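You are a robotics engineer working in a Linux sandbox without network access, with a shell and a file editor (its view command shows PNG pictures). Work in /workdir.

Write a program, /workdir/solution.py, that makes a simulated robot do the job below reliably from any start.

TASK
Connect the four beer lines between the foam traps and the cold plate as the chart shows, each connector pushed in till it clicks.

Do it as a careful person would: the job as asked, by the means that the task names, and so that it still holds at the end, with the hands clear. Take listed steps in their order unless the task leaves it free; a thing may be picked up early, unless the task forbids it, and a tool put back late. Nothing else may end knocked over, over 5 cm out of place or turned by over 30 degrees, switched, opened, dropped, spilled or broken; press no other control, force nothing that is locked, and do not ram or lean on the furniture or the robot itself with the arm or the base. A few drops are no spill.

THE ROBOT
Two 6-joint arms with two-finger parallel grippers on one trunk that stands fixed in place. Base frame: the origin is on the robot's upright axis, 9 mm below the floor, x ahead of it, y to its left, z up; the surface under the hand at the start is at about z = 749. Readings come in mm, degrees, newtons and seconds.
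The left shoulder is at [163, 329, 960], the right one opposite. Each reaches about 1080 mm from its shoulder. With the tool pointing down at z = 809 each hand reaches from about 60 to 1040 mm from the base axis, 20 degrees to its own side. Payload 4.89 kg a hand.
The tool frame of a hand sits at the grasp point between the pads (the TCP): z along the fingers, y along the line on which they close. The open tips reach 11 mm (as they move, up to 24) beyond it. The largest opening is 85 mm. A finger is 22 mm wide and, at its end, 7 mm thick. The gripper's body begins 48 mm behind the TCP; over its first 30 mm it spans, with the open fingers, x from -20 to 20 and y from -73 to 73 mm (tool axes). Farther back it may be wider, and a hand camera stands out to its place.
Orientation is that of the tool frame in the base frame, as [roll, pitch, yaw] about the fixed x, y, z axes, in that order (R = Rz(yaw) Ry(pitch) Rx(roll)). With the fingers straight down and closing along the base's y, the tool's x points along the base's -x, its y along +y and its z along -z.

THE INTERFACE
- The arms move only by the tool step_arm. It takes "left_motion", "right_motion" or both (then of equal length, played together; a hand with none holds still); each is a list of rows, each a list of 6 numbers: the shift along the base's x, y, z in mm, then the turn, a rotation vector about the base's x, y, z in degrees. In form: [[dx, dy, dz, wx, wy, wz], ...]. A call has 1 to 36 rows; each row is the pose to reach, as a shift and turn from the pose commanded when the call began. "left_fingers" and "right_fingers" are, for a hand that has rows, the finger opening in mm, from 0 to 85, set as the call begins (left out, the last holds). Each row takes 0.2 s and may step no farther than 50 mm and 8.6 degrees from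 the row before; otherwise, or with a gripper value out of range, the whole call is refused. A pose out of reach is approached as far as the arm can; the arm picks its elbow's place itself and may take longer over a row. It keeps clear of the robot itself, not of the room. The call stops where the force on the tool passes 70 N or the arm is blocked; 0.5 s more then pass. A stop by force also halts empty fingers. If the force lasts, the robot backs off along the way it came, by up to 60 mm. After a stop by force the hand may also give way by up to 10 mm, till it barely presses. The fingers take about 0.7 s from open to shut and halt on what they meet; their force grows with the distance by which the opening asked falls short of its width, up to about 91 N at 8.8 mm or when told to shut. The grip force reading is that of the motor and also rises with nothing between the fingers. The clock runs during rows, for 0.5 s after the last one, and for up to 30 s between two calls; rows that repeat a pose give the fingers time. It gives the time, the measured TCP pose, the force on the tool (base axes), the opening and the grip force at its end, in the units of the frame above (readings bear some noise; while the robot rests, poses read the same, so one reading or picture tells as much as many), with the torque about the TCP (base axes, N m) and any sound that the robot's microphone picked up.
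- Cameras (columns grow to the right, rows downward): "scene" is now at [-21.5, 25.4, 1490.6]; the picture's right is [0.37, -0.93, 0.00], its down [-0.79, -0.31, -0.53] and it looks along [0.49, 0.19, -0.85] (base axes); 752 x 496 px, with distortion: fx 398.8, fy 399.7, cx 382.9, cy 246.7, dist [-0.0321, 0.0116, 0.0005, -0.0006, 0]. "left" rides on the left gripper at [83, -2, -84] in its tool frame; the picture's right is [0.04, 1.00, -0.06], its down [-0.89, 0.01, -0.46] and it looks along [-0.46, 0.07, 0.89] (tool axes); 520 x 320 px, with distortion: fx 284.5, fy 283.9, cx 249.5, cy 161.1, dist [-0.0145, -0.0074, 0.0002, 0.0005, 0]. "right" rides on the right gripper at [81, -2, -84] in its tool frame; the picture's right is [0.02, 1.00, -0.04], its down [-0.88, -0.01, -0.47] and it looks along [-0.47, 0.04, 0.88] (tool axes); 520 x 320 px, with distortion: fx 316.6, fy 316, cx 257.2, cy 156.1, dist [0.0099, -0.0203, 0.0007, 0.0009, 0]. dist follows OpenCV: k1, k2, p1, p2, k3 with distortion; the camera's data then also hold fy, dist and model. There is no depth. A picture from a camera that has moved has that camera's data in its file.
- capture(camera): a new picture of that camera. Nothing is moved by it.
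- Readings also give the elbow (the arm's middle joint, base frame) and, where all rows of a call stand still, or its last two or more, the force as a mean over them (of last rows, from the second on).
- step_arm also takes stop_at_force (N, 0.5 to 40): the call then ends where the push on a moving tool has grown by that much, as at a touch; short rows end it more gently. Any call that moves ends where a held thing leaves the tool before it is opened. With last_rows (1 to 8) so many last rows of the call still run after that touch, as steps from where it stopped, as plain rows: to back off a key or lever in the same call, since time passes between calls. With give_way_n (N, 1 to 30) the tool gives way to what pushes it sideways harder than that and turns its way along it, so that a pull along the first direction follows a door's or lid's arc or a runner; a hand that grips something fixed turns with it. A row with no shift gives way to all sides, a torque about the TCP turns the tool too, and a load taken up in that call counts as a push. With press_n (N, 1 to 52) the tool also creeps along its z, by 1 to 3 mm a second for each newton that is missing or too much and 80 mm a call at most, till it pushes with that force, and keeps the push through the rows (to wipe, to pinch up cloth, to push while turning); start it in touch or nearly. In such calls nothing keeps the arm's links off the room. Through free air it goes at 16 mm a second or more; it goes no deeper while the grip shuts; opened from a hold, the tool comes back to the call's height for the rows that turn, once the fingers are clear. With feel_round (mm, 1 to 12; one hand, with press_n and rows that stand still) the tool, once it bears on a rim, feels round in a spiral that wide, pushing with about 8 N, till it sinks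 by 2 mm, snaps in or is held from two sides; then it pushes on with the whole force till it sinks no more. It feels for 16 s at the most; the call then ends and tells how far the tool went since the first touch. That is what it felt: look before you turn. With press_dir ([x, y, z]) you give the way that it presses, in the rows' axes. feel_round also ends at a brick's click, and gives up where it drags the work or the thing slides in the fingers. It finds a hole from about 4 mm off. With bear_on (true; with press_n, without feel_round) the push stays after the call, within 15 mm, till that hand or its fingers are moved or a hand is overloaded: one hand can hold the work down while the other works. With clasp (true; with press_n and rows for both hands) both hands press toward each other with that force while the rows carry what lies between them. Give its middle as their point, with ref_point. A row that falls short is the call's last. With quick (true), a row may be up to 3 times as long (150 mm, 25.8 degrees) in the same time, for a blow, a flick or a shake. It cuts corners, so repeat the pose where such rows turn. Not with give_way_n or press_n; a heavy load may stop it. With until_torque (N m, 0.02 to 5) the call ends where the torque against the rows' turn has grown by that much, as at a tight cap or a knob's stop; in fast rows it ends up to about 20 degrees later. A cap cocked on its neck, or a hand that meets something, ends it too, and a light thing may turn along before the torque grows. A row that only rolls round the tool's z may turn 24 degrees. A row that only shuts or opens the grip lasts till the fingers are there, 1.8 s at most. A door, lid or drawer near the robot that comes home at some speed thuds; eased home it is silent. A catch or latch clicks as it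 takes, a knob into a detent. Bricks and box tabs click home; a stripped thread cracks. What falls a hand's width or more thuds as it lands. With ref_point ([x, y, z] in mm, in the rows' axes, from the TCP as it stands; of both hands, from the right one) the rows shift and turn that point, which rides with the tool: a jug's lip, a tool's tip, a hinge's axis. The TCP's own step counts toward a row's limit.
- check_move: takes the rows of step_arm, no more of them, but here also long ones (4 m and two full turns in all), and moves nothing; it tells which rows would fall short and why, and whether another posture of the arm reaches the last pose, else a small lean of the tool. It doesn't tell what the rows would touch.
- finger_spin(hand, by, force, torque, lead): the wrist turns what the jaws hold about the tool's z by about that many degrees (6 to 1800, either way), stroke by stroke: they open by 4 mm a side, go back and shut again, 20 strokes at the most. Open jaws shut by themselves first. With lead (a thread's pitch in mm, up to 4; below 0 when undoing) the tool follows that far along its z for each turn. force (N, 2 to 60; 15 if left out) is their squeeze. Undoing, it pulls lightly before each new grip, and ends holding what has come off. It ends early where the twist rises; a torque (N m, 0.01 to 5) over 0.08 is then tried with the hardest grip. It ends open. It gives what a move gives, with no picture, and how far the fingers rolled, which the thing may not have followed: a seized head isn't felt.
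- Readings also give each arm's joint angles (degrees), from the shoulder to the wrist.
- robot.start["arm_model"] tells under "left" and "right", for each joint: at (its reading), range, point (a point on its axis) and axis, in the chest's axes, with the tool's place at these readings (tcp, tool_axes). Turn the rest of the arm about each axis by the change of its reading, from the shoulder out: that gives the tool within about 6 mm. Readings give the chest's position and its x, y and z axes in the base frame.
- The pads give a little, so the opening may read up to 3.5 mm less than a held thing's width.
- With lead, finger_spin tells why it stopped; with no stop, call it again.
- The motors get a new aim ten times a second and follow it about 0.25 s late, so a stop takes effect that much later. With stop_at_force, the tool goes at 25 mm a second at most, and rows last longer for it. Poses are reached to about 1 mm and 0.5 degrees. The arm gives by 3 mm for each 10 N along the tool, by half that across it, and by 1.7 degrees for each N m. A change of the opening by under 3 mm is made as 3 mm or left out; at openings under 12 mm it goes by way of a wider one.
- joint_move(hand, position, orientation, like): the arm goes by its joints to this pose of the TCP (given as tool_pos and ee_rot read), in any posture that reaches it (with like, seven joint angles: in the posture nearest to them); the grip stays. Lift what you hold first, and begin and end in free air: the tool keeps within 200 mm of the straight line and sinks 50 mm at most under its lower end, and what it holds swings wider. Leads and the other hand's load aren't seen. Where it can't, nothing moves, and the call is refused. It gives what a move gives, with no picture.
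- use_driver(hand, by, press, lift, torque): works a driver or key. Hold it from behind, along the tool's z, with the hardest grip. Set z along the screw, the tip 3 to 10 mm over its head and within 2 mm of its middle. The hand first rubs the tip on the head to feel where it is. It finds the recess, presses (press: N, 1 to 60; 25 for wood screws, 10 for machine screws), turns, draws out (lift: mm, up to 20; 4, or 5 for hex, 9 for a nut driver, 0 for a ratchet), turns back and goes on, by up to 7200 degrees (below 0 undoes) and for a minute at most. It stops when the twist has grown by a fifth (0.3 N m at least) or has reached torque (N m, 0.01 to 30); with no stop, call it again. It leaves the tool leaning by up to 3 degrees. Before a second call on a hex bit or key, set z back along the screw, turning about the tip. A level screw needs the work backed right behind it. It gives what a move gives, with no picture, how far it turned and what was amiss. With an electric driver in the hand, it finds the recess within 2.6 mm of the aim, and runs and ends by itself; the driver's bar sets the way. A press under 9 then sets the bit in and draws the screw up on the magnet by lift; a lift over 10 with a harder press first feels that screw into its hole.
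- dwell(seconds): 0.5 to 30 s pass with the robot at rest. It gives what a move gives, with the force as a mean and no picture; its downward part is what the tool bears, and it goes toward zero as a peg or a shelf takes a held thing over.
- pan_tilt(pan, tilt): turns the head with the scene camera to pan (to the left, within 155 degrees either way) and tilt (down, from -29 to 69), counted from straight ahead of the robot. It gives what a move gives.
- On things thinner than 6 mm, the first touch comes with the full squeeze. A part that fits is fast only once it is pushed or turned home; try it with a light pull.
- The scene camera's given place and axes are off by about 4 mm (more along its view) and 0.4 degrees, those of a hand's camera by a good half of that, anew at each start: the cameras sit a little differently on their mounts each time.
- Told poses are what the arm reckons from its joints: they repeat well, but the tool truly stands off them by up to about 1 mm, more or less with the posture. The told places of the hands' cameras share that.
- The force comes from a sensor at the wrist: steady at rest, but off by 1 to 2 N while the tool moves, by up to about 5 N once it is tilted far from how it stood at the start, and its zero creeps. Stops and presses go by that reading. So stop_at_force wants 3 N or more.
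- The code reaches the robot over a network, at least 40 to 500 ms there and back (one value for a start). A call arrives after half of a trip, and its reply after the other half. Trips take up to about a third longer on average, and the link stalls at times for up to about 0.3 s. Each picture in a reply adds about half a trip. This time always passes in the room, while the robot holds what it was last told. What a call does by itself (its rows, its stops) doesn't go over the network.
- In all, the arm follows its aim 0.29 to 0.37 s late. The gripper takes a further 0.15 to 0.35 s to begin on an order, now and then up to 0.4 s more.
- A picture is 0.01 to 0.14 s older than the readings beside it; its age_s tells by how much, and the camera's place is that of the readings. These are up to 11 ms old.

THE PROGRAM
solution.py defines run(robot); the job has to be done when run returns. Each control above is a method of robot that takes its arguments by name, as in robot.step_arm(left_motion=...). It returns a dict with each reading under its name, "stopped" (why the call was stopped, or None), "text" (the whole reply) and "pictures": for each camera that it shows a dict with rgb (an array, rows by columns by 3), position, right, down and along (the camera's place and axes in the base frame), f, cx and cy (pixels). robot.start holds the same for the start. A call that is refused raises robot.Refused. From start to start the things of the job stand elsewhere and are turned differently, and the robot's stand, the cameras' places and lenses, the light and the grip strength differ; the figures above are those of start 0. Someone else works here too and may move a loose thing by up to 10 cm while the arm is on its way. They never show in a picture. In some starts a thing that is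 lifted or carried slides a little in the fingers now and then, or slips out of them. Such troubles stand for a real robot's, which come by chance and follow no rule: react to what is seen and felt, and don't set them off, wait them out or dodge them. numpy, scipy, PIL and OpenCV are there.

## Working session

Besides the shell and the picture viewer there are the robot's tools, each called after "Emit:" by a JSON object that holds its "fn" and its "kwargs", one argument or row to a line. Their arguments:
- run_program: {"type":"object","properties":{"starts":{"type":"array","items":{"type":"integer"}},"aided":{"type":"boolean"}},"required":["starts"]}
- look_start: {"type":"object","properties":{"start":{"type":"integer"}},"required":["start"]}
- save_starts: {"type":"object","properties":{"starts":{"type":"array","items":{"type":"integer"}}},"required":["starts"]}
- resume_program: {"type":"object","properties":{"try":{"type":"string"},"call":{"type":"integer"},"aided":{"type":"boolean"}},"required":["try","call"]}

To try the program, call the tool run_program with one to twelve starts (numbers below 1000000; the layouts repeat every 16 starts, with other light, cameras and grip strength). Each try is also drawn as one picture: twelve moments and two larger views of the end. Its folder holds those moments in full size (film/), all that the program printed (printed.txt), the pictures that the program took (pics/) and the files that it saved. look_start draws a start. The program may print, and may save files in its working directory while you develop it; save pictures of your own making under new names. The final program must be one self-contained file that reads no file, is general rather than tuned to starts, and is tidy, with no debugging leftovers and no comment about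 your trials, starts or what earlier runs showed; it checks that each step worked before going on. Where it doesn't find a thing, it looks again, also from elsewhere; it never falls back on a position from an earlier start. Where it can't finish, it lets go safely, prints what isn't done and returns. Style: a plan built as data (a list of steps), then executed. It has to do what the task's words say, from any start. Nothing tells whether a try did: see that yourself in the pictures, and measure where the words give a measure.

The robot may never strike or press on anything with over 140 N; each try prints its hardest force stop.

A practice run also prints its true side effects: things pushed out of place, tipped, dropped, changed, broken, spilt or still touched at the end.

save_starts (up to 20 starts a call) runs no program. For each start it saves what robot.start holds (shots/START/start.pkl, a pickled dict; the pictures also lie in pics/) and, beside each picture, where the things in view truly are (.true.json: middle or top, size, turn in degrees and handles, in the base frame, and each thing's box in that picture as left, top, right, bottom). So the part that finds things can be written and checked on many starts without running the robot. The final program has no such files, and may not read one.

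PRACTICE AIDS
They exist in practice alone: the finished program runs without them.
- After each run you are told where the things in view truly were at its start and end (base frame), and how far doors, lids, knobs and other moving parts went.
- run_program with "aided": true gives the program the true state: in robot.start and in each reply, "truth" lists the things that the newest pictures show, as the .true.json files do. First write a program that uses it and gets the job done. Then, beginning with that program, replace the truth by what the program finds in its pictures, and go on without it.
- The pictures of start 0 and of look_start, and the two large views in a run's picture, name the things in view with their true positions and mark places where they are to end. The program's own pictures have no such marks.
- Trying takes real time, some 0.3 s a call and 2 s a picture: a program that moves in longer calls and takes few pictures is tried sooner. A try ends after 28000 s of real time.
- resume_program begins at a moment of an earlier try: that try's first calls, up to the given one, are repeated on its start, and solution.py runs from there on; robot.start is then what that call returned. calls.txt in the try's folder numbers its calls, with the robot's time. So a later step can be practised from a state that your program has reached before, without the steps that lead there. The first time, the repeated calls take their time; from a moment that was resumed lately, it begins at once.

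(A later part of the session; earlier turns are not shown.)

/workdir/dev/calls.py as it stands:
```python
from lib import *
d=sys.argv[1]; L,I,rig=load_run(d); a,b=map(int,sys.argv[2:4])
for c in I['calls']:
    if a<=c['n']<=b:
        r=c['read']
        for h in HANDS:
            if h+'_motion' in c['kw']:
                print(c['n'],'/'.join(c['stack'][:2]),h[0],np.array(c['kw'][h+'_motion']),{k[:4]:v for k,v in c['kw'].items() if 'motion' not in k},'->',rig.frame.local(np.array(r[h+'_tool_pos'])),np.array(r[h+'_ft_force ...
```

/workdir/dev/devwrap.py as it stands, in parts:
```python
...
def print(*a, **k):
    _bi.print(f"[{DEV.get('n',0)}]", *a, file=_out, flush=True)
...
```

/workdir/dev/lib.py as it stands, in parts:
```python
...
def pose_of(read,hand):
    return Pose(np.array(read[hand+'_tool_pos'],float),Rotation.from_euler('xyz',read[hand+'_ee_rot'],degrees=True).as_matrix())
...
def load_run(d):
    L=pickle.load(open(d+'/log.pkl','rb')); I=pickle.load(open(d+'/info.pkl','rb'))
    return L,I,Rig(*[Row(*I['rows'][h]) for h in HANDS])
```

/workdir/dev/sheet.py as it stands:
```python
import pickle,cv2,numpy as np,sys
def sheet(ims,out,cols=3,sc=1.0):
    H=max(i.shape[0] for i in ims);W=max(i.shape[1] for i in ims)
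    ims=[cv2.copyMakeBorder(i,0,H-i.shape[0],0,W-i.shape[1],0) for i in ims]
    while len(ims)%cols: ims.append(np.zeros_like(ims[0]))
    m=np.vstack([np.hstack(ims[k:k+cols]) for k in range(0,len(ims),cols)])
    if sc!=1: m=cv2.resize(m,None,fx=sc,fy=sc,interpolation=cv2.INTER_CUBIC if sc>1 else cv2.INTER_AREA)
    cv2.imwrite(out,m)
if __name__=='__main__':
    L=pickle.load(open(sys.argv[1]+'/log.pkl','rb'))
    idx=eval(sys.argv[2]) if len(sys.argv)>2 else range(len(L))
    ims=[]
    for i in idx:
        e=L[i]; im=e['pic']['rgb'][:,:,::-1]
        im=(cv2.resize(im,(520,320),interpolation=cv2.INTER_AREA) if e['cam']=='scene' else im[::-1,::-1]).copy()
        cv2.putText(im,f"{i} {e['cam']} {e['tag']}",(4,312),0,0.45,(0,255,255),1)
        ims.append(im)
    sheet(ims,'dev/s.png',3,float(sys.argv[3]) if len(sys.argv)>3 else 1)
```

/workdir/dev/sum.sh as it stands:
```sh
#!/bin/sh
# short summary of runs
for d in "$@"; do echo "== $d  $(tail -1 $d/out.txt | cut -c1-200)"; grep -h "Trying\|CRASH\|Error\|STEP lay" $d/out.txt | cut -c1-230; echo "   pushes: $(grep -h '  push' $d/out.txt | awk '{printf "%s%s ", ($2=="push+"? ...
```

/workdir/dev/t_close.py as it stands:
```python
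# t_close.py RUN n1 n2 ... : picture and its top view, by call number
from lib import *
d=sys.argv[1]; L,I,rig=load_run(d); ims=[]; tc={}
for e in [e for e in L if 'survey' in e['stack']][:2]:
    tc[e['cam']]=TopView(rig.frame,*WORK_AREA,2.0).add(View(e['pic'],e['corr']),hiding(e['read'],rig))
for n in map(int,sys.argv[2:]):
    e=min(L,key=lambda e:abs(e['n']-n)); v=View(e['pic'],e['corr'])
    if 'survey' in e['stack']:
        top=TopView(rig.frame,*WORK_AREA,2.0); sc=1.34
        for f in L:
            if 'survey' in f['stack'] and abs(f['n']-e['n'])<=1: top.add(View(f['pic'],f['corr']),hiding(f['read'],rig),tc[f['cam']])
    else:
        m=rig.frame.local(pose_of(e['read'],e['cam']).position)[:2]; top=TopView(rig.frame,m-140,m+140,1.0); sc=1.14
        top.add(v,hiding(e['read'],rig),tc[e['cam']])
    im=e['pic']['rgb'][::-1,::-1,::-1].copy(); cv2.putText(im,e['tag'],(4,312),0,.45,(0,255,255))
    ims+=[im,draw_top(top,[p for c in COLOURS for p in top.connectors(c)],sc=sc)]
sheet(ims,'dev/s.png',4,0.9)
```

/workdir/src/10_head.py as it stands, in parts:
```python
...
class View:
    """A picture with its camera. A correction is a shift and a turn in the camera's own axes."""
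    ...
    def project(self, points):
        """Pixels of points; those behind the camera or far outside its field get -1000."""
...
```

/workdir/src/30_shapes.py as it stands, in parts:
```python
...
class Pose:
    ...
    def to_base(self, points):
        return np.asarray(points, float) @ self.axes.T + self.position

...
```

Emit:
{"fn": "run_program", "kwargs": {
  "starts": [0,1,2,5,6,7,8,11],
  "aided": true
}}

```text
start 0: the program ran to its end; ended at 588 s after 395 calls; force stops 0; side effects: none; picture: runs/013_start0/film.png
truly, at the start (base frame, mm): red beer line middle [408.0, 241.0, 753.0]; red connector middle [379.0, 485.0, 757.0], turned -173.0 degrees; red connector middle [425.0, -5.0, 757.0], turned 179.0 degrees; yellow beer line middle [277.0, 203.0, 753.0]; yellow connector middle [287.0, 446.0, 757.0], turned -16.0 degrees; yellow connector middle [281.0, -43.0, 757.0], turned 178.0 degrees; blue beer line middle [459.0, 282.0, 753.0]; blue connector middle [464.0, 528.0, 757.0], turned 175.0 degrees; blue connector middle [485.0, 39.0, 757.0], turned -33.0 degrees; white beer line middle [329.0, 306.0, 753.0]; white connector middle [333.0, 552.0, 757.0], turned 180.0 degrees; white connector middle [325.0, 60.0, 757.0], turned -4.0 degrees; whisky box middle [460.0, -118.0, 766.0], turned -91.0 degrees; shortbread box middle [536.0, -122.0, 766.0], turned -87.0 degrees; whisky box middle [384.0, -131.0, 766.0], turned -87.0 degrees; tweed purse middle [660.0, -105.0, 762.0]
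truly, at the end (base frame, mm): red beer line middle [388.0, 290.0, 769.0]; red connector middle [485.0, 460.0, 789.0], turned 122.0 degrees; red connector middle [491.0, 151.0, 789.0], turned 13.0 degrees; yellow beer line middle [368.0, 291.0, 774.0]; yellow connector middle [486.0, 411.0, 789.0], turned 92.0 degrees; yellow connector middle [490.0, 201.0, 788.0], turned 87.0 degrees; blue beer line middle [387.0, 199.0, 768.0]; blue connector middle [487.0, 361.0, 789.0], turned 98.0 degrees; blue connector middle [493.0, 52.0, 789.0], turned 90.0 degrees; white beer line middle [377.0, 234.0, 772.0]; white connector middle [488.0, 313.0, 789.0], turned 93.0 degrees; white connector middle [492.0, 102.0, 789.0], turned 35.0 degrees; whisky box middle [460.0, -118.0, 766.0], turned -91.0 degrees; whisky box middle [384.0, -131.0, 766.0], turned -87.0 degrees; shortbread box middle [536.0, -122.0, 766.0], turned -87.0 degrees; whisky box middle [318.0, -151.0, 766.0], turned -83.0 degrees
truly, parts that move: brown carton left bottom flap turns from 90 (shut) to 0 (open) degrees: 0 at the start, 0 to 0 on the way, 0 at the end; brown carton front bottom flap turns from 90 (shut) to 0 (open) degrees: 0 at the start, 0 to 0 on the way, 0 at the end

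start 1: the program ran to its end; ended at 510 s after 327 calls; force stops 0; side effects: none; picture: runs/013_start1/film.png
truly, at the start (base frame, mm): red beer line middle [363.0, 247.0, 743.0]; red connector middle [357.0, 492.0, 747.0], turned 174.0 degrees; red connector middle [353.0, 1.0, 747.0], turned 175.0 degrees; yellow beer line middle [248.0, 215.0, 743.0]; yellow connector middle [225.0, -31.0, 747.0], turned -10.0 degrees; blue beer line middle [416.0, 172.0, 743.0]; blue connector middle [435.0, 418.0, 747.0], turned 173.0 degrees; blue connector middle [424.0, -73.0, 747.0], turned -11.0 degrees; white beer line middle [285.0, 231.0, 743.0]; white connector middle [274.0, 476.0, 747.0], turned -176.0 degrees; white connector middle [301.0, -15.0, 747.0], turned 3.0 degrees; line chart middle [746.0, 101.0, 880.0], turned -90.0 degrees; shortbread box middle [492.0, -184.0, 758.0], turned -87.0 degrees; tweed purse middle [597.0, -196.0, 752.0]; whisky box middle [412.0, -185.0, 758.0], turned -90.0 degrees; whisky box middle [342.0, -186.0, 758.0], turned -87.0 degrees
truly, at the end (base frame, mm): red beer line middle [346.0, 238.0, 759.0]; red connector middle [444.0, 406.0, 779.0], turned 174.0 degrees; red connector middle [449.0, 96.0, 779.0], turned -15.0 degrees; yellow beer line middle [324.0, 238.0, 764.0]; yellow connector middle [445.0, 356.0, 779.0], turned 92.0 degrees; yellow connector middle [448.0, 146.0, 779.0], turned 50.0 degrees; blue beer line middle [344.0, 141.0, 761.0]; blue connector middle [446.0, 305.0, 779.0], turned 120.0 degrees; blue connector middle [451.0, -5.0, 779.0], turned -92.0 degrees; white beer line middle [327.0, 137.0, 761.0]; white connector middle [446.0, 255.0, 779.0], turned 91.0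 degrees; white connector middle [450.0, 45.0, 779.0], turned 89.0 degrees; whisky box middle [342.0, -186.0, 758.0], turned -87.0 degrees; whisky box middle [412.0, -185.0, 758.0], turned -90.0 degrees; whisky box middle [272.0, -188.0, 758.0], turned -89.0 degrees; shortbread box middle [492.0, -184.0, 758.0], turned -87.0 degrees
truly, parts that move: brown carton left top flap turns from 90 (shut) to 0 (open) degrees: 0 at the start, 0 to 0 on the way, 0 at the end

start 2: the program ran to its end; ended at 392 s after 284 calls; force stops 0; side effects: none; picture: runs/013_start2/film.png
truly, at the start (base frame, mm): red beer line middle [770.0, 136.0, 744.0]; red connector middle [884.0, 353.0, 745.0], turned 148.0 degrees; red connector middle [647.0, -76.0, 745.0], turned -31.0 degrees; yellow beer line middle [631.0, 121.0, 741.0]; yellow connector middle [675.0, 361.0, 745.0], turned 163.0 degrees; yellow connector middle [567.0, -116.0, 745.0], turned -22.0 degrees; blue beer line middle [759.0, 128.0, 743.0]; blue connector middle [821.0, 364.0, 744.0], turned -7.0 degrees; blue connector middle [700.0, -108.0, 745.0], turned 169.0 degrees; white beer line middle [665.0, 29.0, 741.0]; white connector middle [757.0, 256.0, 745.0], turned 150.0 degrees; white connector middle [615.0, -208.0, 745.0], turned -14.0 degrees; whisky box middle [544.0, -293.0, 755.0], turned -105.0 degrees; whisky box middle [612.0, -296.0, 755.0], turned -102.0 degrees; whisky box middle [680.0, -312.0, 755.0], turned -105.0 degrees; shortbread box middle [750.0, -358.0, 756.0], turned -105.0 degrees
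truly, at the end (base frame, mm): red beer line middle [722.0, 105.0, 761.0]; red connector middle [857.0, 249.0, 775.0], turned 79.0 degrees; red connector middle [787.0, -51.0, 776.0], turned 79.0 degrees; yellow beer line middle [706.0, 101.0, 764.0]; yellow connector middle [846.0, 202.0, 775.0], turned 177.0 degrees; yellow connector middle [798.0, -4.0, 775.0], turned 58.0 degrees; blue beer line middle [702.0, 39.0, 759.0]; blue connector middle [835.0, 155.0, 775.0], turned -106.0 degrees; blue connector middle [765.0, -145.0, 776.0], turned -110.0 degrees; white beer line middle [690.0, 50.0, 765.0]; white connector middle [824.0, 109.0, 775.0], turned -144.0 degrees; white connector middle [776.0, -98.0, 775.0], turned -81.0 degrees; whisky box middle [612.0, -296.0, 755.0], turned -102.0 degrees; whisky box middle [680.0, -312.0, 755.0], turned -105.0 degrees; whisky box middle [544.0, -293.0, 755.0], turned -105.0 degrees; shortbread box middle [750.0, -358.0, 756.0], turned -105.0 degrees

start 5: the program ran to its end; ended at 405 s after 277 calls; force stops 0; side effects: none; picture: runs/013_start5/film.png
truly, at the start (base frame, mm): red beer line middle [607.0, 96.0, 750.0]; red connector middle [684.0, 328.0, 754.0], turned 170.0 degrees; red connector middle [513.0, -132.0, 754.0], turned 159.0 degrees; yellow beer line middle [525.0, 87.0, 750.0]; yellow connector middle [571.0, 326.0, 754.0], turned 174.0 degrees; yellow connector middle [445.0, -145.0, 754.0], turned 161.0 degrees; blue beer line middle [683.0, 71.0, 750.0]; blue connector middle [727.0, 310.0, 753.0], turned -166.0 degrees; blue connector middle [618.0, -166.0, 754.0], turned -16.0 degrees; white beer line middle [546.0, 61.0, 750.0]; white connector middle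 [626.0, 292.0, 754.0], turned 163.0 degrees; white connector middle [481.0, -173.0, 754.0], turned -11.0 degrees; whisky box middle [583.0, -316.0, 763.0], turned -106.0 degrees; whisky box middle [515.0, -298.0, 763.0], turned -103.0 degrees; shortbread box middle [661.0, -336.0, 764.0], turned -103.0 degrees; whisky box middle [448.0, -281.0, 763.0], turned -105.0 degrees
truly, at the end (base frame, mm): red beer line middle [631.0, 114.0, 768.0]; red connector middle [772.0, 244.0, 785.0], turned -115.0 degrees; red connector middle [695.0, -55.0, 785.0], turned -26.0 degrees; yellow beer line middle [613.0, 114.0, 767.0]; yellow connector middle [759.0, 196.0, 785.0], turned 104.0 degrees; yellow connector middle [707.0, -8.0, 784.0], turned -3.0 degrees; blue beer line middle [609.0, 23.0, 764.0]; blue connector middle [747.0, 148.0, 785.0], turned 91.0 degrees; blue connector middle [670.0, -151.0, 785.0], turned 71.0 degrees; white beer line middle [590.0, 16.0, 764.0]; white connector middle [735.0, 101.0, 785.0], turned 89.0 degrees; white connector middle [682.0, -103.0, 785.0], turned 33.0 degrees; whisky box middle [515.0, -298.0, 763.0], turned -103.0 degrees; whisky box middle [583.0, -316.0, 763.0], turned -106.0 degrees; whisky box middle [448.0, -281.0, 763.0], turned -105.0 degrees; shortbread box middle [661.0, -336.0, 764.0], turned -103.0 degrees

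start 6: the program ran to its end; ended at 407 s after 314 calls; force stops 0; side effects: yellow line a on the floor; yellow line b on the floor; picture: runs/013_start6/film.png
truly, at the start (base frame, mm): 
truly, at the end (base frame, mm):

start 7: the program ran to its end; ended at 410 s after 269 calls; force stops 0; side effects: none; picture: runs/013_start7/film.png
truly, at the start (base frame, mm): red beer line middle [418.0, 248.0, 740.0]; red connector middle [411.0, 492.0, 742.0], turned 3.0 degrees; red connector middle [452.0, 9.0, 742.0], turned -165.0 degrees; yellow beer line middle [347.0, 358.0, 738.0]; yellow connector middle [278.0, 589.0, 742.0], turned 19.0 degrees; yellow connector middle [362.0, 114.0, 742.0], turned 177.0 degrees; blue beer line middle [458.0, 327.0, 738.0]; blue connector middle [434.0, 572.0, 742.0], turned -176.0 degrees; blue connector middle [492.0, 84.0, 742.0], turned -149.0 degrees; white beer line middle [414.0, 261.0, 738.0]; white connector middle [356.0, 495.0, 742.0], turned -171.0 degrees; white connector middle [493.0, 34.0, 742.0], turned -160.0 degrees; shortbread box middle [577.0, -84.0, 752.0], turned 96.0 degrees; whisky box middle [497.0, -91.0, 754.0], turned -87.0 degrees; tweed purse middle [672.0, -57.0, 747.0]; whisky box middle [425.0, -119.0, 754.0], turned -85.0 degrees
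truly, at the end (base frame, mm): red beer line middle [403.0, 327.0, 753.0]; red connector middle [491.0, 499.0, 774.0], turned -85.0 degrees; red connector middle [517.0, 191.0, 774.0], turned -81.0 degrees; yellow beer line middle [384.0, 324.0, 756.0]; yellow connector middle [495.0, 450.0, 774.0], turned 99.0 degrees; yellow connector middle [513.0, 240.0, 774.0], turned 87.0 degrees; blue beer line middle [410.0, 229.0, 753.0]; blue connector middle [499.0, 401.0, 774.0], turned 129.0 degrees; blue connector middle [525.0, 93.0, 774.0], turned -83.0 degrees; white beer line middle [391.0, 232.0, 760.0]; white connector middle [503.0, 352.0, 774.0], turned 106.0 degrees; white connector middle [521.0, 142.0, 773.0], turned -50.0 degrees; whisky box middle [497.0, -91.0, 754.0], turned -87.0 degrees; whisky box middle [425.0, -119.0, 754.0], turned -85.0 degrees; shortbread box middle [577.0, -84.0, 752.0], turned 96.0 degrees; whisky box middle [344.0, -145.0, 754.0], turned -84.0 degrees
truly, parts that move: brown carton left bottom flap turns from 90 (shut) to 0 (open) degrees: 0 at the start, 0 to 0 on the way, 0 at the end

start 8: the program ran to its end; ended at 2301 s after 1539 calls; force stops 0; side effects: none; picture: runs/013_start8/film.png
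truly, at the start (base frame, mm): red beer line middle [424.0, 174.0, 736.0]; red connector middle [413.0, 418.0, 739.0], turned 0.0 degrees; red connector middle [426.0, -52.0, 742.0], turned 8.0 degrees; yellow beer line middle [323.0, 260.0, 735.0]; yellow connector middle [310.0, 503.0, 739.0], turned 171.0 degrees; yellow connector middle [395.0, 29.0, 739.0], turned 17.0 degrees; blue beer line middle [368.0, 179.0, 737.0]; blue connector middle [344.0, 415.0, 739.0], turned 18.0 degrees; blue connector middle [306.0, -55.0, 739.0], turned 151.0 degrees; white beer line middle [249.0, 174.0, 735.0]; white connector middle [236.0, -70.0, 739.0], turned -6.0 degrees; line chart middle [686.0, 168.0, 873.0], turned -90.0 degrees; whisky box middle [399.0, -200.0, 749.0], turned -90.0 degrees; whisky box middle [329.0, -201.0, 749.0], turned -87.0 degrees
truly, at the end (base frame, mm): red beer line middle [301.0, 221.0, 743.0]; red connector middle [430.0, 389.0, 770.0], turned -89.0 degrees; red connector middle [279.0, 1.0, 742.0], turned 37.0 degrees; yellow beer line middle [319.0, 259.0, 735.0]; yellow connector middle [309.0, 503.0, 739.0], turned 172.0 degrees; yellow connector middle [372.0, 21.0, 739.0], turned 12.0 degrees; blue beer line middle [331.0, 129.0, 749.0]; blue connector middle [432.0, 291.0, 770.0], turned -95.0 degrees; blue connector middle [438.0, -18.0, 770.0], turned -83.0 degrees; white beer line middle [242.0, 176.0, 735.0]; white connector middle [256.0, 422.0, 739.0], turned 176.0 degrees; white connector middle [235.0, -70.0, 739.0], turned -3.0 degrees; whisky box middle [329.0, -201.0, 749.0], turned -87.0 degrees; whisky box middle [259.0, -203.0, 749.0], turned -89.0 degrees; whisky box middle [399.0, -200.0, 749.0], turned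 -90.0 degrees; shortbread box middle [479.0, -250.0, 750.0], turned -91.0 degrees
truly, parts that move: brown carton left top flap turns from 90 (shut) to 0 (open) degrees: 0 at the start, 0 to 0 on the way, 0 at the end

start 11: the program ran to its end; ended at 356 s after 267 calls; force stops 0; side effects: none; picture: runs/013_start11/film.png
truly, at the start (base frame, mm): red beer line middle [410.0, 327.0, 754.0]; red connector middle [384.0, 568.0, 758.0], turned -169.0 degrees; red connector middle [401.0, 82.0, 758.0], turned 175.0 degrees; yellow beer line middle [330.0, 354.0, 754.0]; yellow connector middle [289.0, 590.0, 758.0], turned -142.0 degrees; yellow connector middle [290.0, 116.0, 758.0], turned 157.0 degrees; blue beer line middle [460.0, 280.0, 754.0]; blue connector middle [431.0, 524.0, 758.0], turned -172.0 degrees; blue connector middle [496.0, 38.0, 758.0], turned -59.0 degrees; white beer line middle [376.0, 291.0, 754.0]; white connector middle [328.0, 526.0, 758.0], turned 13.0 degrees; white connector middle [371.0, 47.0, 758.0], turned 175.0 degrees; whisky box middle [432.0, -118.0, 767.0], turned -83.0 degrees; whisky box middle [510.0, -133.0, 767.0], turned -82.0 degrees; shortbread box middle [603.0, -93.0, 767.0], turned -44.0 degrees; whisky box middle [368.0, -155.0, 767.0], turned -80.0 degrees
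truly, at the end (base frame, mm): red beer line middle [401.0, 303.0, 769.0]; red connector middle [486.0, 478.0, 788.0], turned 133.0 degrees; red connector middle [517.0, 171.0, 789.0], turned -61.0 degrees; yellow beer line middle [382.0, 301.0, 772.0]; yellow connector middle [491.0, 430.0, 789.0], turned 100.0 degrees; yellow connector middle [512.0, 219.0, 789.0], turned -80.0 degrees; blue beer line middle [409.0, 210.0, 771.0]; blue connector middle [496.0, 381.0, 789.0], turned -88.0 degrees; blue connector middle [527.0, 75.0, 789.0], turned -83.0 degrees; white beer line middle [392.0, 205.0, 771.0]; white connector middle [500.0, 333.0, 789.0], turned 99.0 degrees; white connector middle [522.0, 123.0, 789.0], turned 124.0 degrees; whisky box middle [432.0, -118.0, 767.0], turned -83.0 degrees; whisky box middle [510.0, -133.0, 767.0], turned -82.0 degrees; shortbread box middle [603.0, -93.0, 767.0], turned -44.0 degrees; whisky box middle [368.0, -155.0, 767.0], turned -80.0 degrees
truly, parts that move: brown carton left bottom flap turns from 90 (shut) to 0 (open) degrees: 0 at the start, 0 to 0 on the way, 0 at the end; brown carton front bottom flap turns from 90 (shut) to 0 (open) degrees: 0 at the start, 0 to 0 on the way, 0 at the end; brown carton left wall turns from 90 (shut) to 0 (open) degrees: 2 at the start, 2 to 2 on the way, 2 at the end
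```

```bash
cd /workdir && dev/sum.sh runs/013* | cut -c1-180 | uniq -f1
```

```text
== runs/013_start0  [395] All four lines are connected as the chart shows.
[69] STEP lay the blue line's connector for PORTER in the clear
[87] STEP lay the blue line's connector for socket 4 in the clear
[90] Trying again: could not lay the blue line's connector for socket 4 in the clear: the blue line's connector for socket 4 has slipped; the fingers are 0 mm apart
[113] Trying again: could not take the blue line's connector for socket 4: the fingers stand 23 mm apart, 6 mm above their place
[195] Trying again: could not take the red line's connector for socket 2: the fingers stand 23 mm apart, 14 mm above their place
[329] STEP lay the yellow line's connector for PALE in the clear
   pushes: - +- +- +S - +- +S - +- +- +S - +- +- +S - +- +S - +- +- +S - +- +S - +- +- +S 
== runs/013_start1  [327] All four lines are connected as the chart shows.
[69] STEP lay the blue line's connector for PORTER in the clear
[193] STEP lay the white line's connector for CIDER in the clear
[262] STEP lay the yellow line's connector for PALE in the clear
   pushes: S - +S S - +- +S S S - +S S 
== runs/013_start11  [267] All four lines are connected as the chart shows.
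   pushes: S S S S S S S S 
== runs/013_start2  [284] All four lines are connected as the chart shows.
[67] STEP lay the red line's connector for ALE in the clear
   pushes: S S S S S S S S 
== runs/013_start5  [277] All four lines are connected as the chart shows.
   pushes: - +- +S S - +S - +- +- +S - +- +- +S - +- +- +S - +S - +S 
== runs/013_start6  [314] Stopped: could not connect the lines: there were too many tries. Not connected: the yellow line's connector for PALE, the yellow line's connector for sock
[66] STEP lay the blue line's connector for socket 4 in the clear
[234] Trying again: could not take the yellow line's connector for PALE: there is no room for the fingers
[255] STEP lay the yellow line's connector for PALE in the clear
   pushes: S S S S S S 
== runs/013_start7  [269] All four lines are connected as the chart shows.
   pushes: S S S S S S S S 
== runs/013_start8  [1539] Stopped: could not connect the lines: there were too many tries. Not connected: the red line's connector for socket 2, the yellow line's connector for PA
[67] Trying again: could not take the red line's connector for socket 2: the right hand finds no free way
[150] STEP lay the red line's connector for ALE in the clear
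[168] STEP lay the red line's connector for socket 2 in the clear
[320] Trying again: could not push home the red line's connector for socket 2: it does not click
   pushes: - +- +S - +- +- +S - +- +S - +- +- +- +- +- - +- +- +- +- +- - - - - +- +- +- +- +- - - +- +- +- +- +- - +- +- +- +- +- - - - - - - +- +- +- +- +- - - - - +- +- +- +- +-
```

View /workdir/runs/013_start6/film.png

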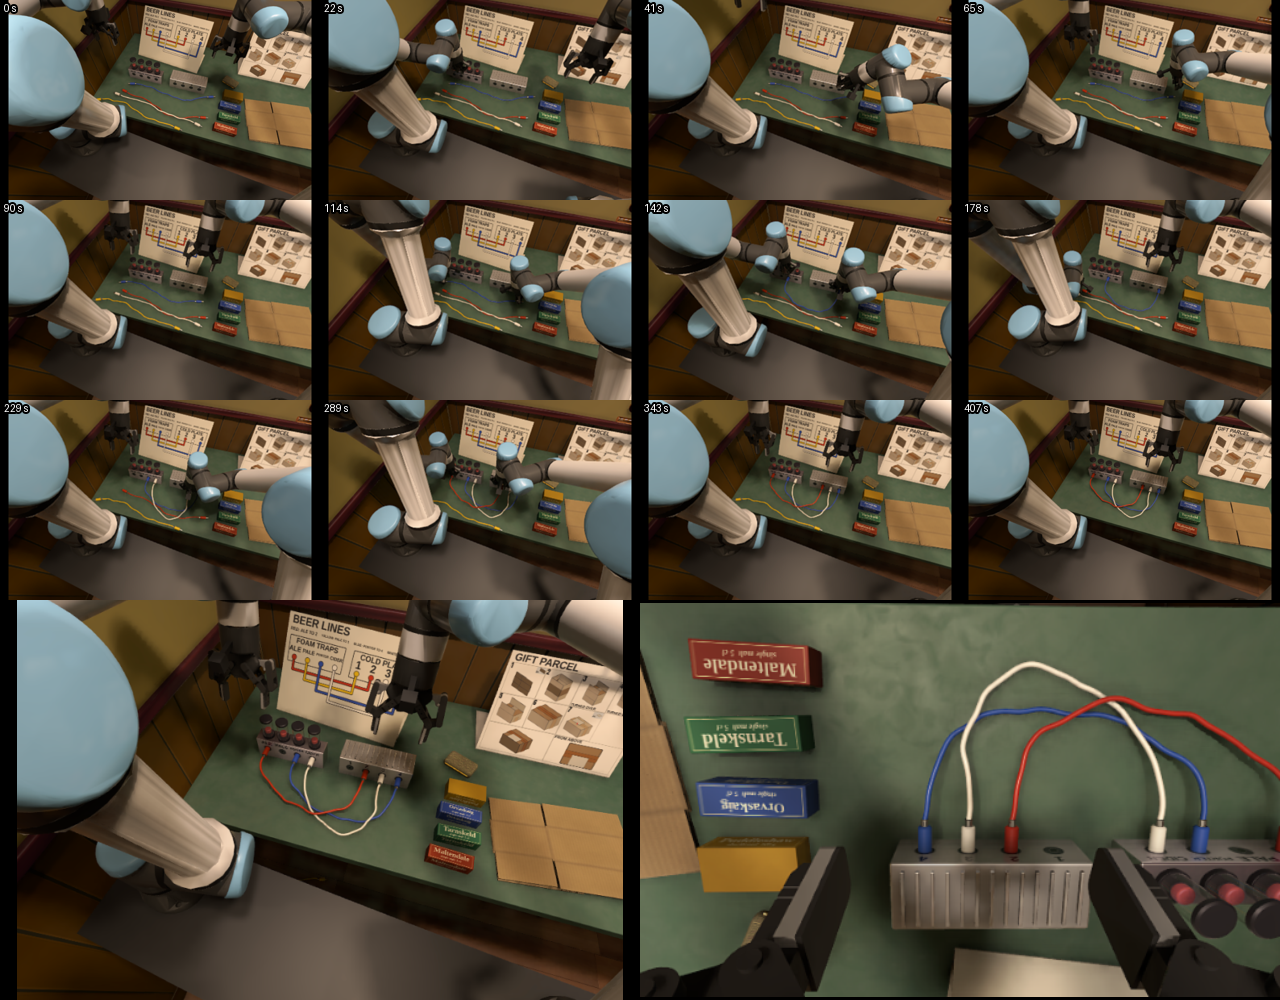

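```bash
cd /workdir && awk -F'[][]' '$2>=228 && $2<=272' runs/013_start6/out.txt | cut -c1-200; python3 dev/calls.py runs/013_start6 232 268; python3 dev/t_close.py runs/013_start6 231 234 239 251 265 270
```

```text
[231]   yellow left (array([-219.1,  337.9,    7.8]), 116, 1.56) 56
[231]   yellow right (array([-254.7, -138.5,    7.8]), -96, 1.1) 56
[231]   plan yellow 5.9 [(26, 2.7), (11.0, 0.2)] []
[231] STEP take the yellow line's connector for PALE
[234]   close (array([287.1, 545.6, 741. ]), array([0.6, 3.4, 0. ]), -1, 1.46) None []
[234] Trying again: could not take the yellow line's connector for PALE: there is no room for the fingers
[239]   yellow left (array([-218.8,  337.9,    7.8]), 116, 1.56) 56
[239]   yellow right (array([-254.6, -138.1,    7.8]), -96, 1.09) 56
[239]   plan yellow 9.4 [(26, 5.7), (11.0, 0.2)] []
[239] STEP take the yellow line's connector for PALE
[242]   close (array([286.9, 546.2, 741. ]), array([0.1, 4. , 0. ]), -1, 1.48) None []
[242] Trying again: could not take the yellow line's connector for PALE: there is no room for the fingers
[247]   yellow left (array([-218.8,  337.8,    7.8]), 116, 1.56) 56
[247]   yellow right (array([-254.7, -138.5,    7.8]), -95, 1.09) 56
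[247]   plan yellow 13.6 [None, (11.0, 0.2)] [('yellow', 'left', 7.8, 33, 2.1)]
[247] STEP take the yellow line's connector for PALE
[250]   close (array([287.1, 546.1, 741. ]), array([0.4, 4.1, 0. ]), -2, 1.45) (33, 29.6, 2.1) []
[255]   took 0.4 15.2 [ 0.4 -1.2  0.8] [-0.1 -0.6  0.4 -0.3 -0.3 -0.3]
[255] STEP lay the yellow line's connector for PALE in the clear
[257]   lay [-199.   236.8   27.2] [ 20.  -89.2   0.   -0.   -0.   -9.3]
[266]   yellow left None 0
[266]   yellow right None 0
[272]   yellow left None 0
[272]   yellow right None 0
233 travel/look_closely l [-109.9  114.1 -183.4   45.2  -23.5  109.8] {'left': 36.0} -> [-195.6  297.6  123.9] [ 0.1 -1.1  0.7] 36.5  
236 travel/park l [ 109.9 -114.1  183.4  -45.2   23.5 -109.8] {'left': 36.0} -> [-94.6 175.3 307.2] [-0.9 -0.2 -0.6] 36.5  
237 set_fingers/travel l [0. 0. 0. 0. 0. 0.] {'left': 85.0} -> [-94.6 175.3 307.2] [-0.8 -0.3 -0.4] 85.1  
241 travel/look_closely l [-109.5  114.1 -183.4   45.3  -23.5  109.9] {'left': 36.0} -> [-195.6  297.5  124.1] [ 0.  -0.4  0.6] 36.5  
244 travel/park l [ 109.5 -114.1  183.4  -45.3   23.5 -109.9] {'left': 36.0} -> [-94.9 175.4 307.5] [-0.5 -0.2 -0.2] 36.5  
245 set_fingers/travel l [0. 0. 0. 0. 0. 0.] {'left': 85.0} -> [-95.  175.4 307.5] [-0.4 -0.3  0. ] 85.1  
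249 travel/look_closely l [-106.5  102.5 -188.5   52.4  -27.3  107.5] {'left': 36.0} -> [-192.9  285.9  119.3] [ 0.1 -0.5  0.8] 35.9  
251 close_on/take l [-18.   33.7 -78.7   0.    0.   -1.8] {'left': 29.6} -> [-208.8  320.8   40.8] [ 0.3 -1.   0.7] 29.3  
252 settle/close_on l [ 0.5 -0.7 -0.5 -0.1  0.1  0.3] {} -> [-208.   320.1   39.9] [-0.3 -1.3  0.5] 29.3  
253 close_on/take l [ -4.5   7.4 -13.1  -0.3   0.1  -0.1] {'stop': 7} -> [-212.   327.2   27.2] [ 0.2 -1.3  0.6] 29.3  
254 close_on/take l [ 0.  0.  0.  0. -0.  0.] {'left': 0.0} -> [-212.   327.3   27.2] [ 0.3 -1.3  0.8] 15.2  
255 close_on/take l [0. 0. 0. 0. 0. 0.] {} -> [-212.   327.3   27.2] [ 0.4 -1.2  0.8] 15.2  
256 haul/lift l [  6.7 -12.3  55.4   0.    0.    0. ] {'stop': 16} -> [-206.7  314.5   82.5] [ 0.3 -0.9  0.1] 15.2  
258 haul/lay_down l [ 13.1 -77.5   0.   -0.3  -0.2  -9.6] {'stop': 16} -> [-199.5  236.5   82.1] [ 0.1 -0.5  0.4] 15.2  
259 lay_down/execute l [  0.    0.  -54.3   0.    0.    0. ] {'stop': 8} -> [-199.2  236.8   27.8] [ 0.1 -0.6  0.7] 15.2  
260 set_fingers/rise l [0. 0. 0. 0. 0. 0.] {'left': 29.6} -> [-199.3  236.6   27.9] [-0.2 -1.2  0.6] 30.4  
261 rise/lay_down l [ 3.1 -9.2 97.1  0.   0.   0. ] {} -> [-196.7  227.4  125.1] [ 0.4 -0.7 -0.1] 30.0 thud, thud 
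263 travel/park l [105.7 -44.9 182.3 -47.4  31.2 -97.3] {'left': 30.0} -> [-94.6 174.  307.2] [-0.3 -0.5 -0.2] 30.0  
264 set_fingers/travel l [0. 0. 0. 0. 0. 0.] {'left': 85.0} -> [-94.6 174.3 307.3] [-0.3 -0.8 -0.2] 85.1  
268 travel/park l [-26.8 -42.2   0.    0.    0.    0. ] {'left': 85.0} -> [-124.2  134.   307.1] [-0.3 -0.7  0.2] 85.1  
```

View /workdir/dev/s.png

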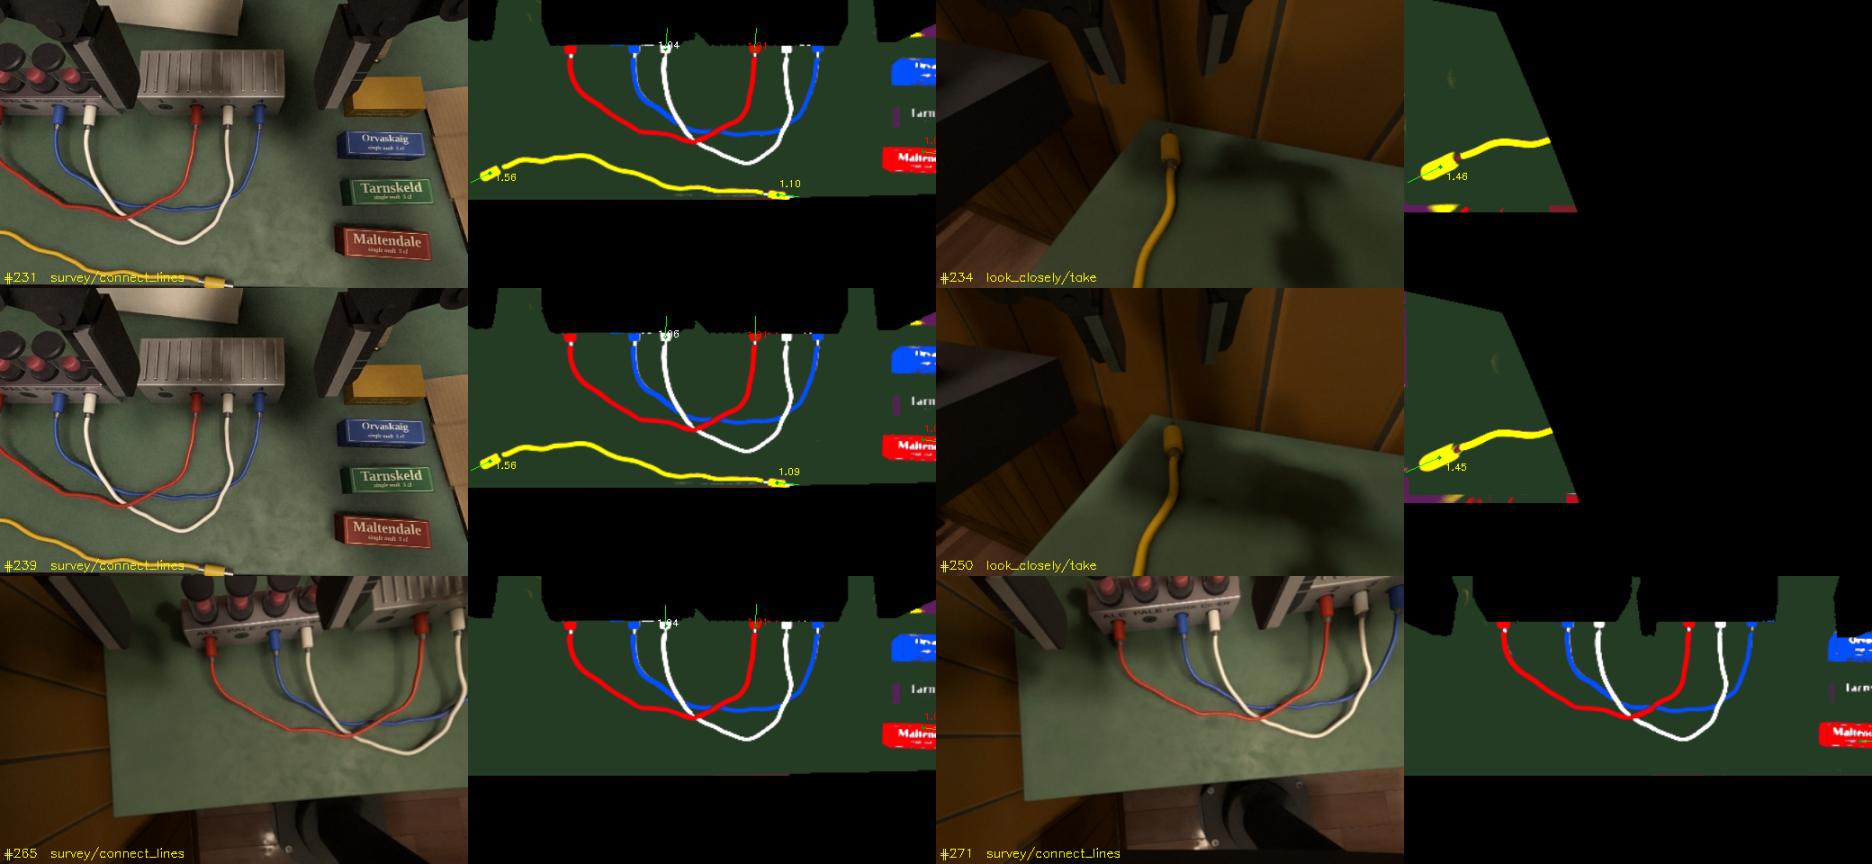

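```bash
cd /workdir && cat > dev/ends.sh <<'E'
#!/bin/sh
# one line per survey
for d in "$@"; do echo == $d; python3 - $d <<'P'
import re,sys,collections
S=collections.OrderedDict()
for l in open(sys.argv[1]+'/out.txt'):
    m=re.match(r'\[(\d+)\]   (red|yellow|blue|white) (left|right) (.*)',l)
    if m:
        v=re.findall(r'-?\d+\.?\d*',m[4]); S.setdefault(m[1],[]).append(m[2][0]+m[3][0].upper()+(f" {float(v[0]):.0f},{float(v[1]):.0f},{v[3]}" if len(v)>3 else ' -'+v[-1]))
last=None
for k,v in S.items():
    if v!=last: print(k,' | '.join(v))
    last=v
P
done
E
chmod +x dev/ends.sh; dev/ends.sh runs/013_start{0,1,2,6,7,8,11}; awk -F'[][]' '$2>=58 && $2<=250' runs/013_start8/out.txt | grep -v "^\[[0-9]*\]   \(red\|yellow\|blue\|white\)" | cut -c1-200 | grep -v "plan [yw]" | tail -48
```

```text
== runs/013_start0
62 rL -118,229,93 | rR -81,-259,-92 | yL -212,190,73 | yR -227,-295,-94 | bL -32,271,83 | bR -20,-215,-81 | wL -163,297,88 | wR -181,-192,-94
80 rL -117,229,93 | rR -80,-259,-92 | yL -212,190,73 | yR -227,-295,-95 | bL -70,252,91 | bR -16,-230,-78 | wL -163,297,89 | wR -181,-192,-94
97 rL -117,229,93 | rR -81,-259,-92 | yL -212,190,73 | yR -228,-295,-94 | bL -70,251,83 | bR -97,-234,-87 | wL -163,297,89 | wR -181,-191,-93
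123 rL -117,229,93 | rR -79,-258,-90 | yL -211,190,73 | yR -227,-295,-94 | bL -70,250,83 | bR -97,-234,-87 | wL -163,297,89 | wR -181,-192,-93
179 rL -117,229,93 | rR -79,-258,-90 | yL -212,183,61 | yR -226,-296,-87 | bL -70,250,83 | bR -97,-234,-87
205 rL -118,229,94 | rR -79,-258,-90 | yL -212,183,61 | yR -226,-296,-87 | bL -70,251,83 | bR -97,-234,-86
262 rL -118,229,94 | rR -78,-258,-90 | yL -212,183,61 | yR -226,-295,-87
319 yL -212,183,61 | yR -226,-296,-86
340 yL -170,224,81 | yR -234,-255,-106
== runs/013_start1
62 rL -98,292,81 | rR -109,-196,-97 | yL -199,262,87 | yR -239,-226,-99 | bL -21,216,81 | bR -40,-272,-87 | wL -182,278,94 | wR -163,-210,-86
80 rL -98,291,81 | rR -109,-196,-97 | yL -199,262,87 | yR -239,-226,-99 | bL -70,251,104 | bR -43,-232,-93 | wL -182,278,94 | wR -163,-210,-86
131 yL -199,261,88 | yR -239,-226,-99 | bL -71,253,98 | bR -43,-234,-94 | wL -182,278,94 | wR -163,-210,-87
186 yL -199,262,88 | yR -239,-226,-98 | wL -182,278,94 | wR -163,-210,-87
204 yL -199,260,89 | yR -239,-227,-97 | wL -132,241,79 | wR -169,-245,-87
254 yL -199,258,85 | yR -239,-226,-90
273 yL -132,247,78 | yR -245,-230,-108
== runs/013_start2
59 rL -9,308,72 | rR -142,-160,-109 | yL -216,270,86 | yR -212,-217,-96 | bL -73,306,96 | bR -84,-179,-87 | wL -112,186,73 | wR -144,-297,-90
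78 rL -143,272,112 | rR -146,-184,-108 | yL -216,269,86 | yR -211,-217,-97 | bL -73,306,96 | bR -84,-181,-91 | wL -112,184,74 | wR -144,-297,-90
130 rL -115,287,99 | rR -134,-188,-112 | yL -215,269,86 | yR -211,-218,-96 | bL -72,306,95 | bR -83,-182,-92
180 rL -115,287,100 | rR -134,-188,-111 | bL -72,306,95 | bR -83,-182,-92
231 bL -88,288,67 | bR -88,-180,-69
== runs/013_start6
59 rL -117,217,77 | rR -155,-256,-79 | yL -218,338,116 | yR -254,-136,-96 | bL -51,195,106 | bR -8,-279,-69 | wL -149,250,87 | wR -203,-234,-103
77 rL -117,217,77 | rR -155,-256,-79 | yL -218,338,116 | yR -254,-136,-97 | bL -55,255,114 | bR -61,-217,-76 | wL -149,250,87 | wR -204,-234,-103
129 rL -117,217,78 | rR -155,-256,-78 | yL -219,338,116 | yR -254,-136,-99 | wL -149,250,87 | wR -203,-234,-102
182 rL -117,217,77 | rR -155,-258,-79 | yL -219,338,116 | yR -254,-136,-94
231 yL -219,338,116 | yR -255,-138,-96
247 yL -219,338,116 | yR -255,-138,-95
266 yL -0 | yR -0
== runs/013_start7
65 rL -92,202,88 | rR -92,-280,-80 | yL -218,310,110 | yR -172,-167,-99 | bL -62,280,88 | bR -46,-208,-86 | wL -147,209,93 | wR -49,-259,-72
117 yL -218,310,110 | yR -172,-167,-100 | bL -62,280,88 | bR -46,-208,-86 | wL -147,209,92 | wR -49,-260,-73
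171 yL -218,310,109 | yR -171,-168,-92 | bL -63,280,88 | bR -46,-208,-86
217 yL -218,310,110 | yR -172,-168,-94
== runs/013_start8
59 rL -29,231,90 | rR -23,-236,-117 | yL -131,319,80 | yR -54,-153,-74 | bL -96,230,107 | bR -144,-236,-120 | wL -187,235,89 | wR -216,-250,-95
72 rL -29,231,90 | rR -23,-237,-117 | yL -131,319,80 | yR -54,-154,-74 | bL -96,230,108 | bR -144,-236,-120 | wL -187,235,89 | wR -216,-251,-95
129 rL -28,231,90 | rR -23,-237,-117 | yL -131,318,81 | yR -67,-158,-72 | wL -187,235,89 | wR -217,-251,-95
142 rL -28,231,90 | rR -23,-236,-116 | yL -131,318,81 | yR -66,-158,-71 | wL -187,235,89 | wR -216,-251,-95
161 rL -72,202,95 | rR -25,-262,-120 | yL -131,318,81 | yR -66,-158,-72 | wL -187,235,90 | wR -216,-250,-94
179 rL -55,199,101 | rR -126,-253,-137 | yL -131,318,81 | yR -77,-161,-80 | wL -187,235,89 | wR -216,-251,-95
331 rR -183,-180,-117 | yL -131,319,82 | yR -77,-161,-80 | wL -186,236,90 | wR -216,-251,-95
457 rR -172,-183,-109 | yL -131,319,82 | yR -78,-161,-80 | wL -186,236,90 | wR -216,-251,-95
583 rR -194,-164,-108 | yL -131,319,82 | yR -78,-161,-80 | wL -186,237,89 | wR -218,-251,-94
704 rR -183,-180,-115 | yL -131,319,82 | yR -78,-161,-79 | wL -186,237,89 | wR -218,-250,-94
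828 rR -170,-178,-106 | yL -131,319,82 | yR -77,-161,-79 | wL -186,237,89 | wR -217,-250,-95
952 rR -193,-164,-106 | yL -131,319,82 | yR -78,-161,-79 | wL -186,238,88 | wR -217,-251,-95
1072 rR -184,-180,-115 | yL -131,319,82 | yR -77,-161,-79 | wL -186,238,88 | wR -217,-250,-95
1190 rR -170,-179,-106 | yL -131,319,81 | yR -78,-161,-80 | wL -186,238,88 | wR -217,-250,-95
1314 rR -195,-163,-107 | yL -131,319,82 | yR -78,-161,-79 | wL -186,238,87 | wR -218,-250,-95
1424 rR -176,-173,-107 | yL -131,319,82 | yR -78,-161,-79 | wL -186,238,87 | wR -218,-250,-93
== runs/013_start11
62 rL -104,302,94 | rR -136,-181,-102 | yL -197,335,102 | yR -243,-135,-120 | bL -62,253,91 | bR -47,-235,-87 | wL -164,267,105 | wR -170,-212,-102
114 yL -197,338,95 | yR -242,-144,-108 | bL -61,254,93 | bR -47,-235,-87 | wL -153,271,82 | wR -168,-212,-81
165 yL -197,338,95 | yR -242,-145,-109 | wL -153,271,83 | wR -168,-212,-81
217 yL -197,338,95 | yR -241,-144,-104
[120]   push+ 16.7 [-42.3  -1.1   6. ] ['snap']
[121]   pull 0.3 [ 6.3  0.8 -3.9] ['snap']
[129]   plan red 4.8 [None, None] [('red', 'left', 7.8, 33, 6.7), ('red', 'right', 7.8, 0, 4.8)]
[129] STEP take the red line's connector for socket 2
[132]   close (array([426.4, -50.2, 738.5]), array([-0.8,  1.2,  0. ]), 5, 1.18) (11.0, 29.6, 5.0) [([413.0, 418.0, 739.0], 90), ([426.0, -52.0, 742.0], 75)]
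[137] Trying again: could not take the red line's connector for socket 2: the right hand finds no free way
[142]   plan red 8.0 [None, None] [('red', 'left', 7.8, 33, 6.7), ('red', 'right', 3.5, 11.0, 7.4)]
[142] STEP take the red line's connector for ALE
[145]   close (array([413.1, 418.5, 738.5]), array([0.8, 2.1, 0. ]), -1, 1.31) (33, 22.6, 7.0) [([413.0, 418.0, 739.0], 90), ([426.0, -52.0, 742.0], 75)]
[150]   took 0.3 8.4 [0.5 2.  4.5] [ 0.5 -0.1  1.3  0.3 -0.1 -0.1]
[150] STEP lay the red line's connector for ALE in the clear
[152]   lay [-81.3 174.9  31.8] [-40.5 -30.4   0.    0.   -0.    1.1]
[161]   plan red -1.5 [(11.0, 0.2), None] [('red', 'right', 7.8, 0, 1.2)]
[161] STEP take the red line's connector for socket 2
[164]   close (array([424.1, -76.3, 738.5]), array([-1.8,  0.2,  0. ]), 4, 1.33) (0, 29.6, 2.0) [([370.0, 389.0, 739.0], 90), ([424.0, -77.0, 742.0], 75)]
[168]   took -0.2 15.6 [-0.2  0.   0.8] [-0.1 -0.  -0.1  0.1 -0.2  0.3]
[168] STEP lay the red line's connector for socket 2 in the clear
[170]   lay [-129.6 -249.4   24.6] [-104.2    7.3    0.    -0.     0.    -4.3]
[179]   plan red 6.5 [(11.0, 1.6), (11.0, 0.2)] []
[179] STEP take the red line's connector for ALE
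[182]   close (array([386.6, 384. , 738.5]), array([0.3, 0.9, 0. ]), 0, 1.51) (11.0, 29.6, 1.6) [([387.0, 386.0, 739.0], 90), ([324.0, -70.0, 741.0], 79)]
[186]   took 0.3 15.6 [0.3 0.3 2.2] [-0.2 -0.   0.5  0.2  0.1 -0.3]
[187] STEP take the red line's connector for socket 2
[190]   close (array([323.1, -70.8, 738.5]), array([-1.5, -1.4,  0. ]), 2, 1.47) (11.0, 29.6, 0.3) [([386.0, 386.0, 739.0], 90), ([324.0, -70.0, 741.0], 79)]
[194]   took 0.3 15.6 [ 0.1  1.6 -0.5] [ 0.4  0.2  0.3 -0.   0.3  0.1]
[195] STEP carry the red line to its sockets
[199] STEP push home the red line's connector for ALE
[201]   held [403.8 388.4 770.1] [([405.0, 389.0, 770.0], 90), ([397.0, 79.0, 818.0], 79)] [-0.2 -0.3  0.8]
[207]   push 4.8 11.0 [-1.5  0.   0.2] [] [11.  -0.6  0.3]
[208]   push+ 11.3 [-26.1   0.4   7.7] []
[209]   push+ 14.8 [-30.6  -0.1   6.8] ['snap']
[210]   pull -0.2 [ 8.8 -1.7 -2.9] ['snap']
[216] STEP push home the red line's connector for socket 2
[218]   held [410.2  79.7 770.6] [([430.0, 389.0, 770.0], 90), ([410.0, 80.0, 773.0], 79)] [ 0.3 -0.1  0.8]
[221]   push 5.1 6.2 [-2.1 -0.7  3. ] [] [6.2 0.1 2. ]
[222]   push+ 6.5 [-28.6  -2.8  10.3] []
[223]   push+ 6.7 [-37.8  -1.6   9.7] []
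[224]   push+ 7.0 [-43.   -1.    8.5] []
[225]   push+ 7.5 [-55.4  -2.8   9.8] []
[226]   push+ 7.7 [-55.   -2.4   7.2] []
[231]   push 6.9 8.1 [-1.  -0.2  0.5] [] [8.1 0.1 0.7]
[232]   push+ 8.2 [-29.7  -2.4   7.3] []
[233]   push+ 8.3 [-38.   -3.7   6.9] []
[234]   push+ 8.5 [-46.7  -2.9   5.4] []
[235]   push+ 8.7 [-53.5  -0.7   6.4] []
[236]   push+ 8.7 [-53.1  -0.2   4.3] []
[241]   push 4.2 4.4 [-1.9 -0.3  0.7] [] [4.4 0.1 0.2]
[248]   push 4.1 4.4 [-2.5 -1.2  2.5] [] [ 4.4 -0.1  0.8]
```

```bash
cd /workdir && cat > dev/t_held.py <<'E'
from lib import *
def held_samples(pat):
    for d in sorted(glob.glob(pat)):
        try: L,I,rig=load_run(d)
        except Exception: continue
        for e in L:
            if e['stack'][0] in ('close_on','take','plug','seat','see_seat') and e['ctx'] and e['truth']:
                c,lean,pt=e['ctx'][:3]; pose=pose_of(e['read'],e['cam']); p=pose.to_base(pt)
                T=[t for t in e['truth'] if t['name']==c+' connector']
                if T:
                    t=min(T,key=lambda t:np.linalg.norm(p-t['centre']))
                    yield d,e,rig,c,lean,pose,p,t
if __name__=='__main__':
    S=list(held_samples('runs/013*')); print(len(S),S[0][-1]); ims=[]
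    import collections; print(collections.Counter(s[-1].get('tilt') for s in S))
    pick=[s for s in S if s[-1].get('tilt')<85][:4]+S[::7][:20]
    for d,e,rig,c,lean,pose,p,t in pick:
        v=View(e['pic'],e['corr']); u=v.project(p)
        im=cv2.getRectSubPix(e['pic']['rgb'],(90,150),(float(u[0]),float(u[1]-12)))[::-1,::-1,::-1]
        im=cv2.resize(im,None,fx=2.2,fy=2.2,interpolation=cv2.INTER_CUBIC); cv2.putText(im,f"{d[14:]} {e['n']} {e['cam'][0]} L{lean:.0f} t{t.get('tilt')}",(2,12),0,.45,(0,255,255)); ims.append(im)
    cv2.imwrite('dev/s.png',np.vstack([np.hstack(ims[k:k+8]) for k in (0,8,16)]))
E
python3 dev/t_held.py
```

```text
126 {'name': 'blue connector', 'centre': [427.0, 508.0, 757.0], 'size': [16.0, 16.0, 52.0], 'yaw': 175.0, 'tilt': 90, 'foot_top_z': [748.0, 766.0]}
Counter({90: 94, 79: 8, 91: 6, 77: 5, 76: 4, 80: 4, 93: 2, 89: 1, 92: 1, 78: 1})Traceback (most recent call last):
  File "/workdir/dev/t_held.py", line 21, in <module>
    cv2.imwrite('dev/s.png',np.vstack([np.hstack(ims[k:k+8]) for k in (0,8,16)]))
                            ~~~~~~~~~^^^^^^^^^^^^^^^^^^^^^^^^^^^^^^^^^^^^^^^^^^^
    return _nx.concatenate(arrs, 0, dtype=dtype, casting=casting)
           ~~~~~~~~~~~~~~~^^^^^^^^^^^^^^^^^^^^^^^^^^^^^^^^^^^^^^^
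ValueError: all the input array dimensions except for the concatenation axis must match exactly, but along dimension 1, the array at index 0 has size 1584 and the array at index 2 has size 1188
```

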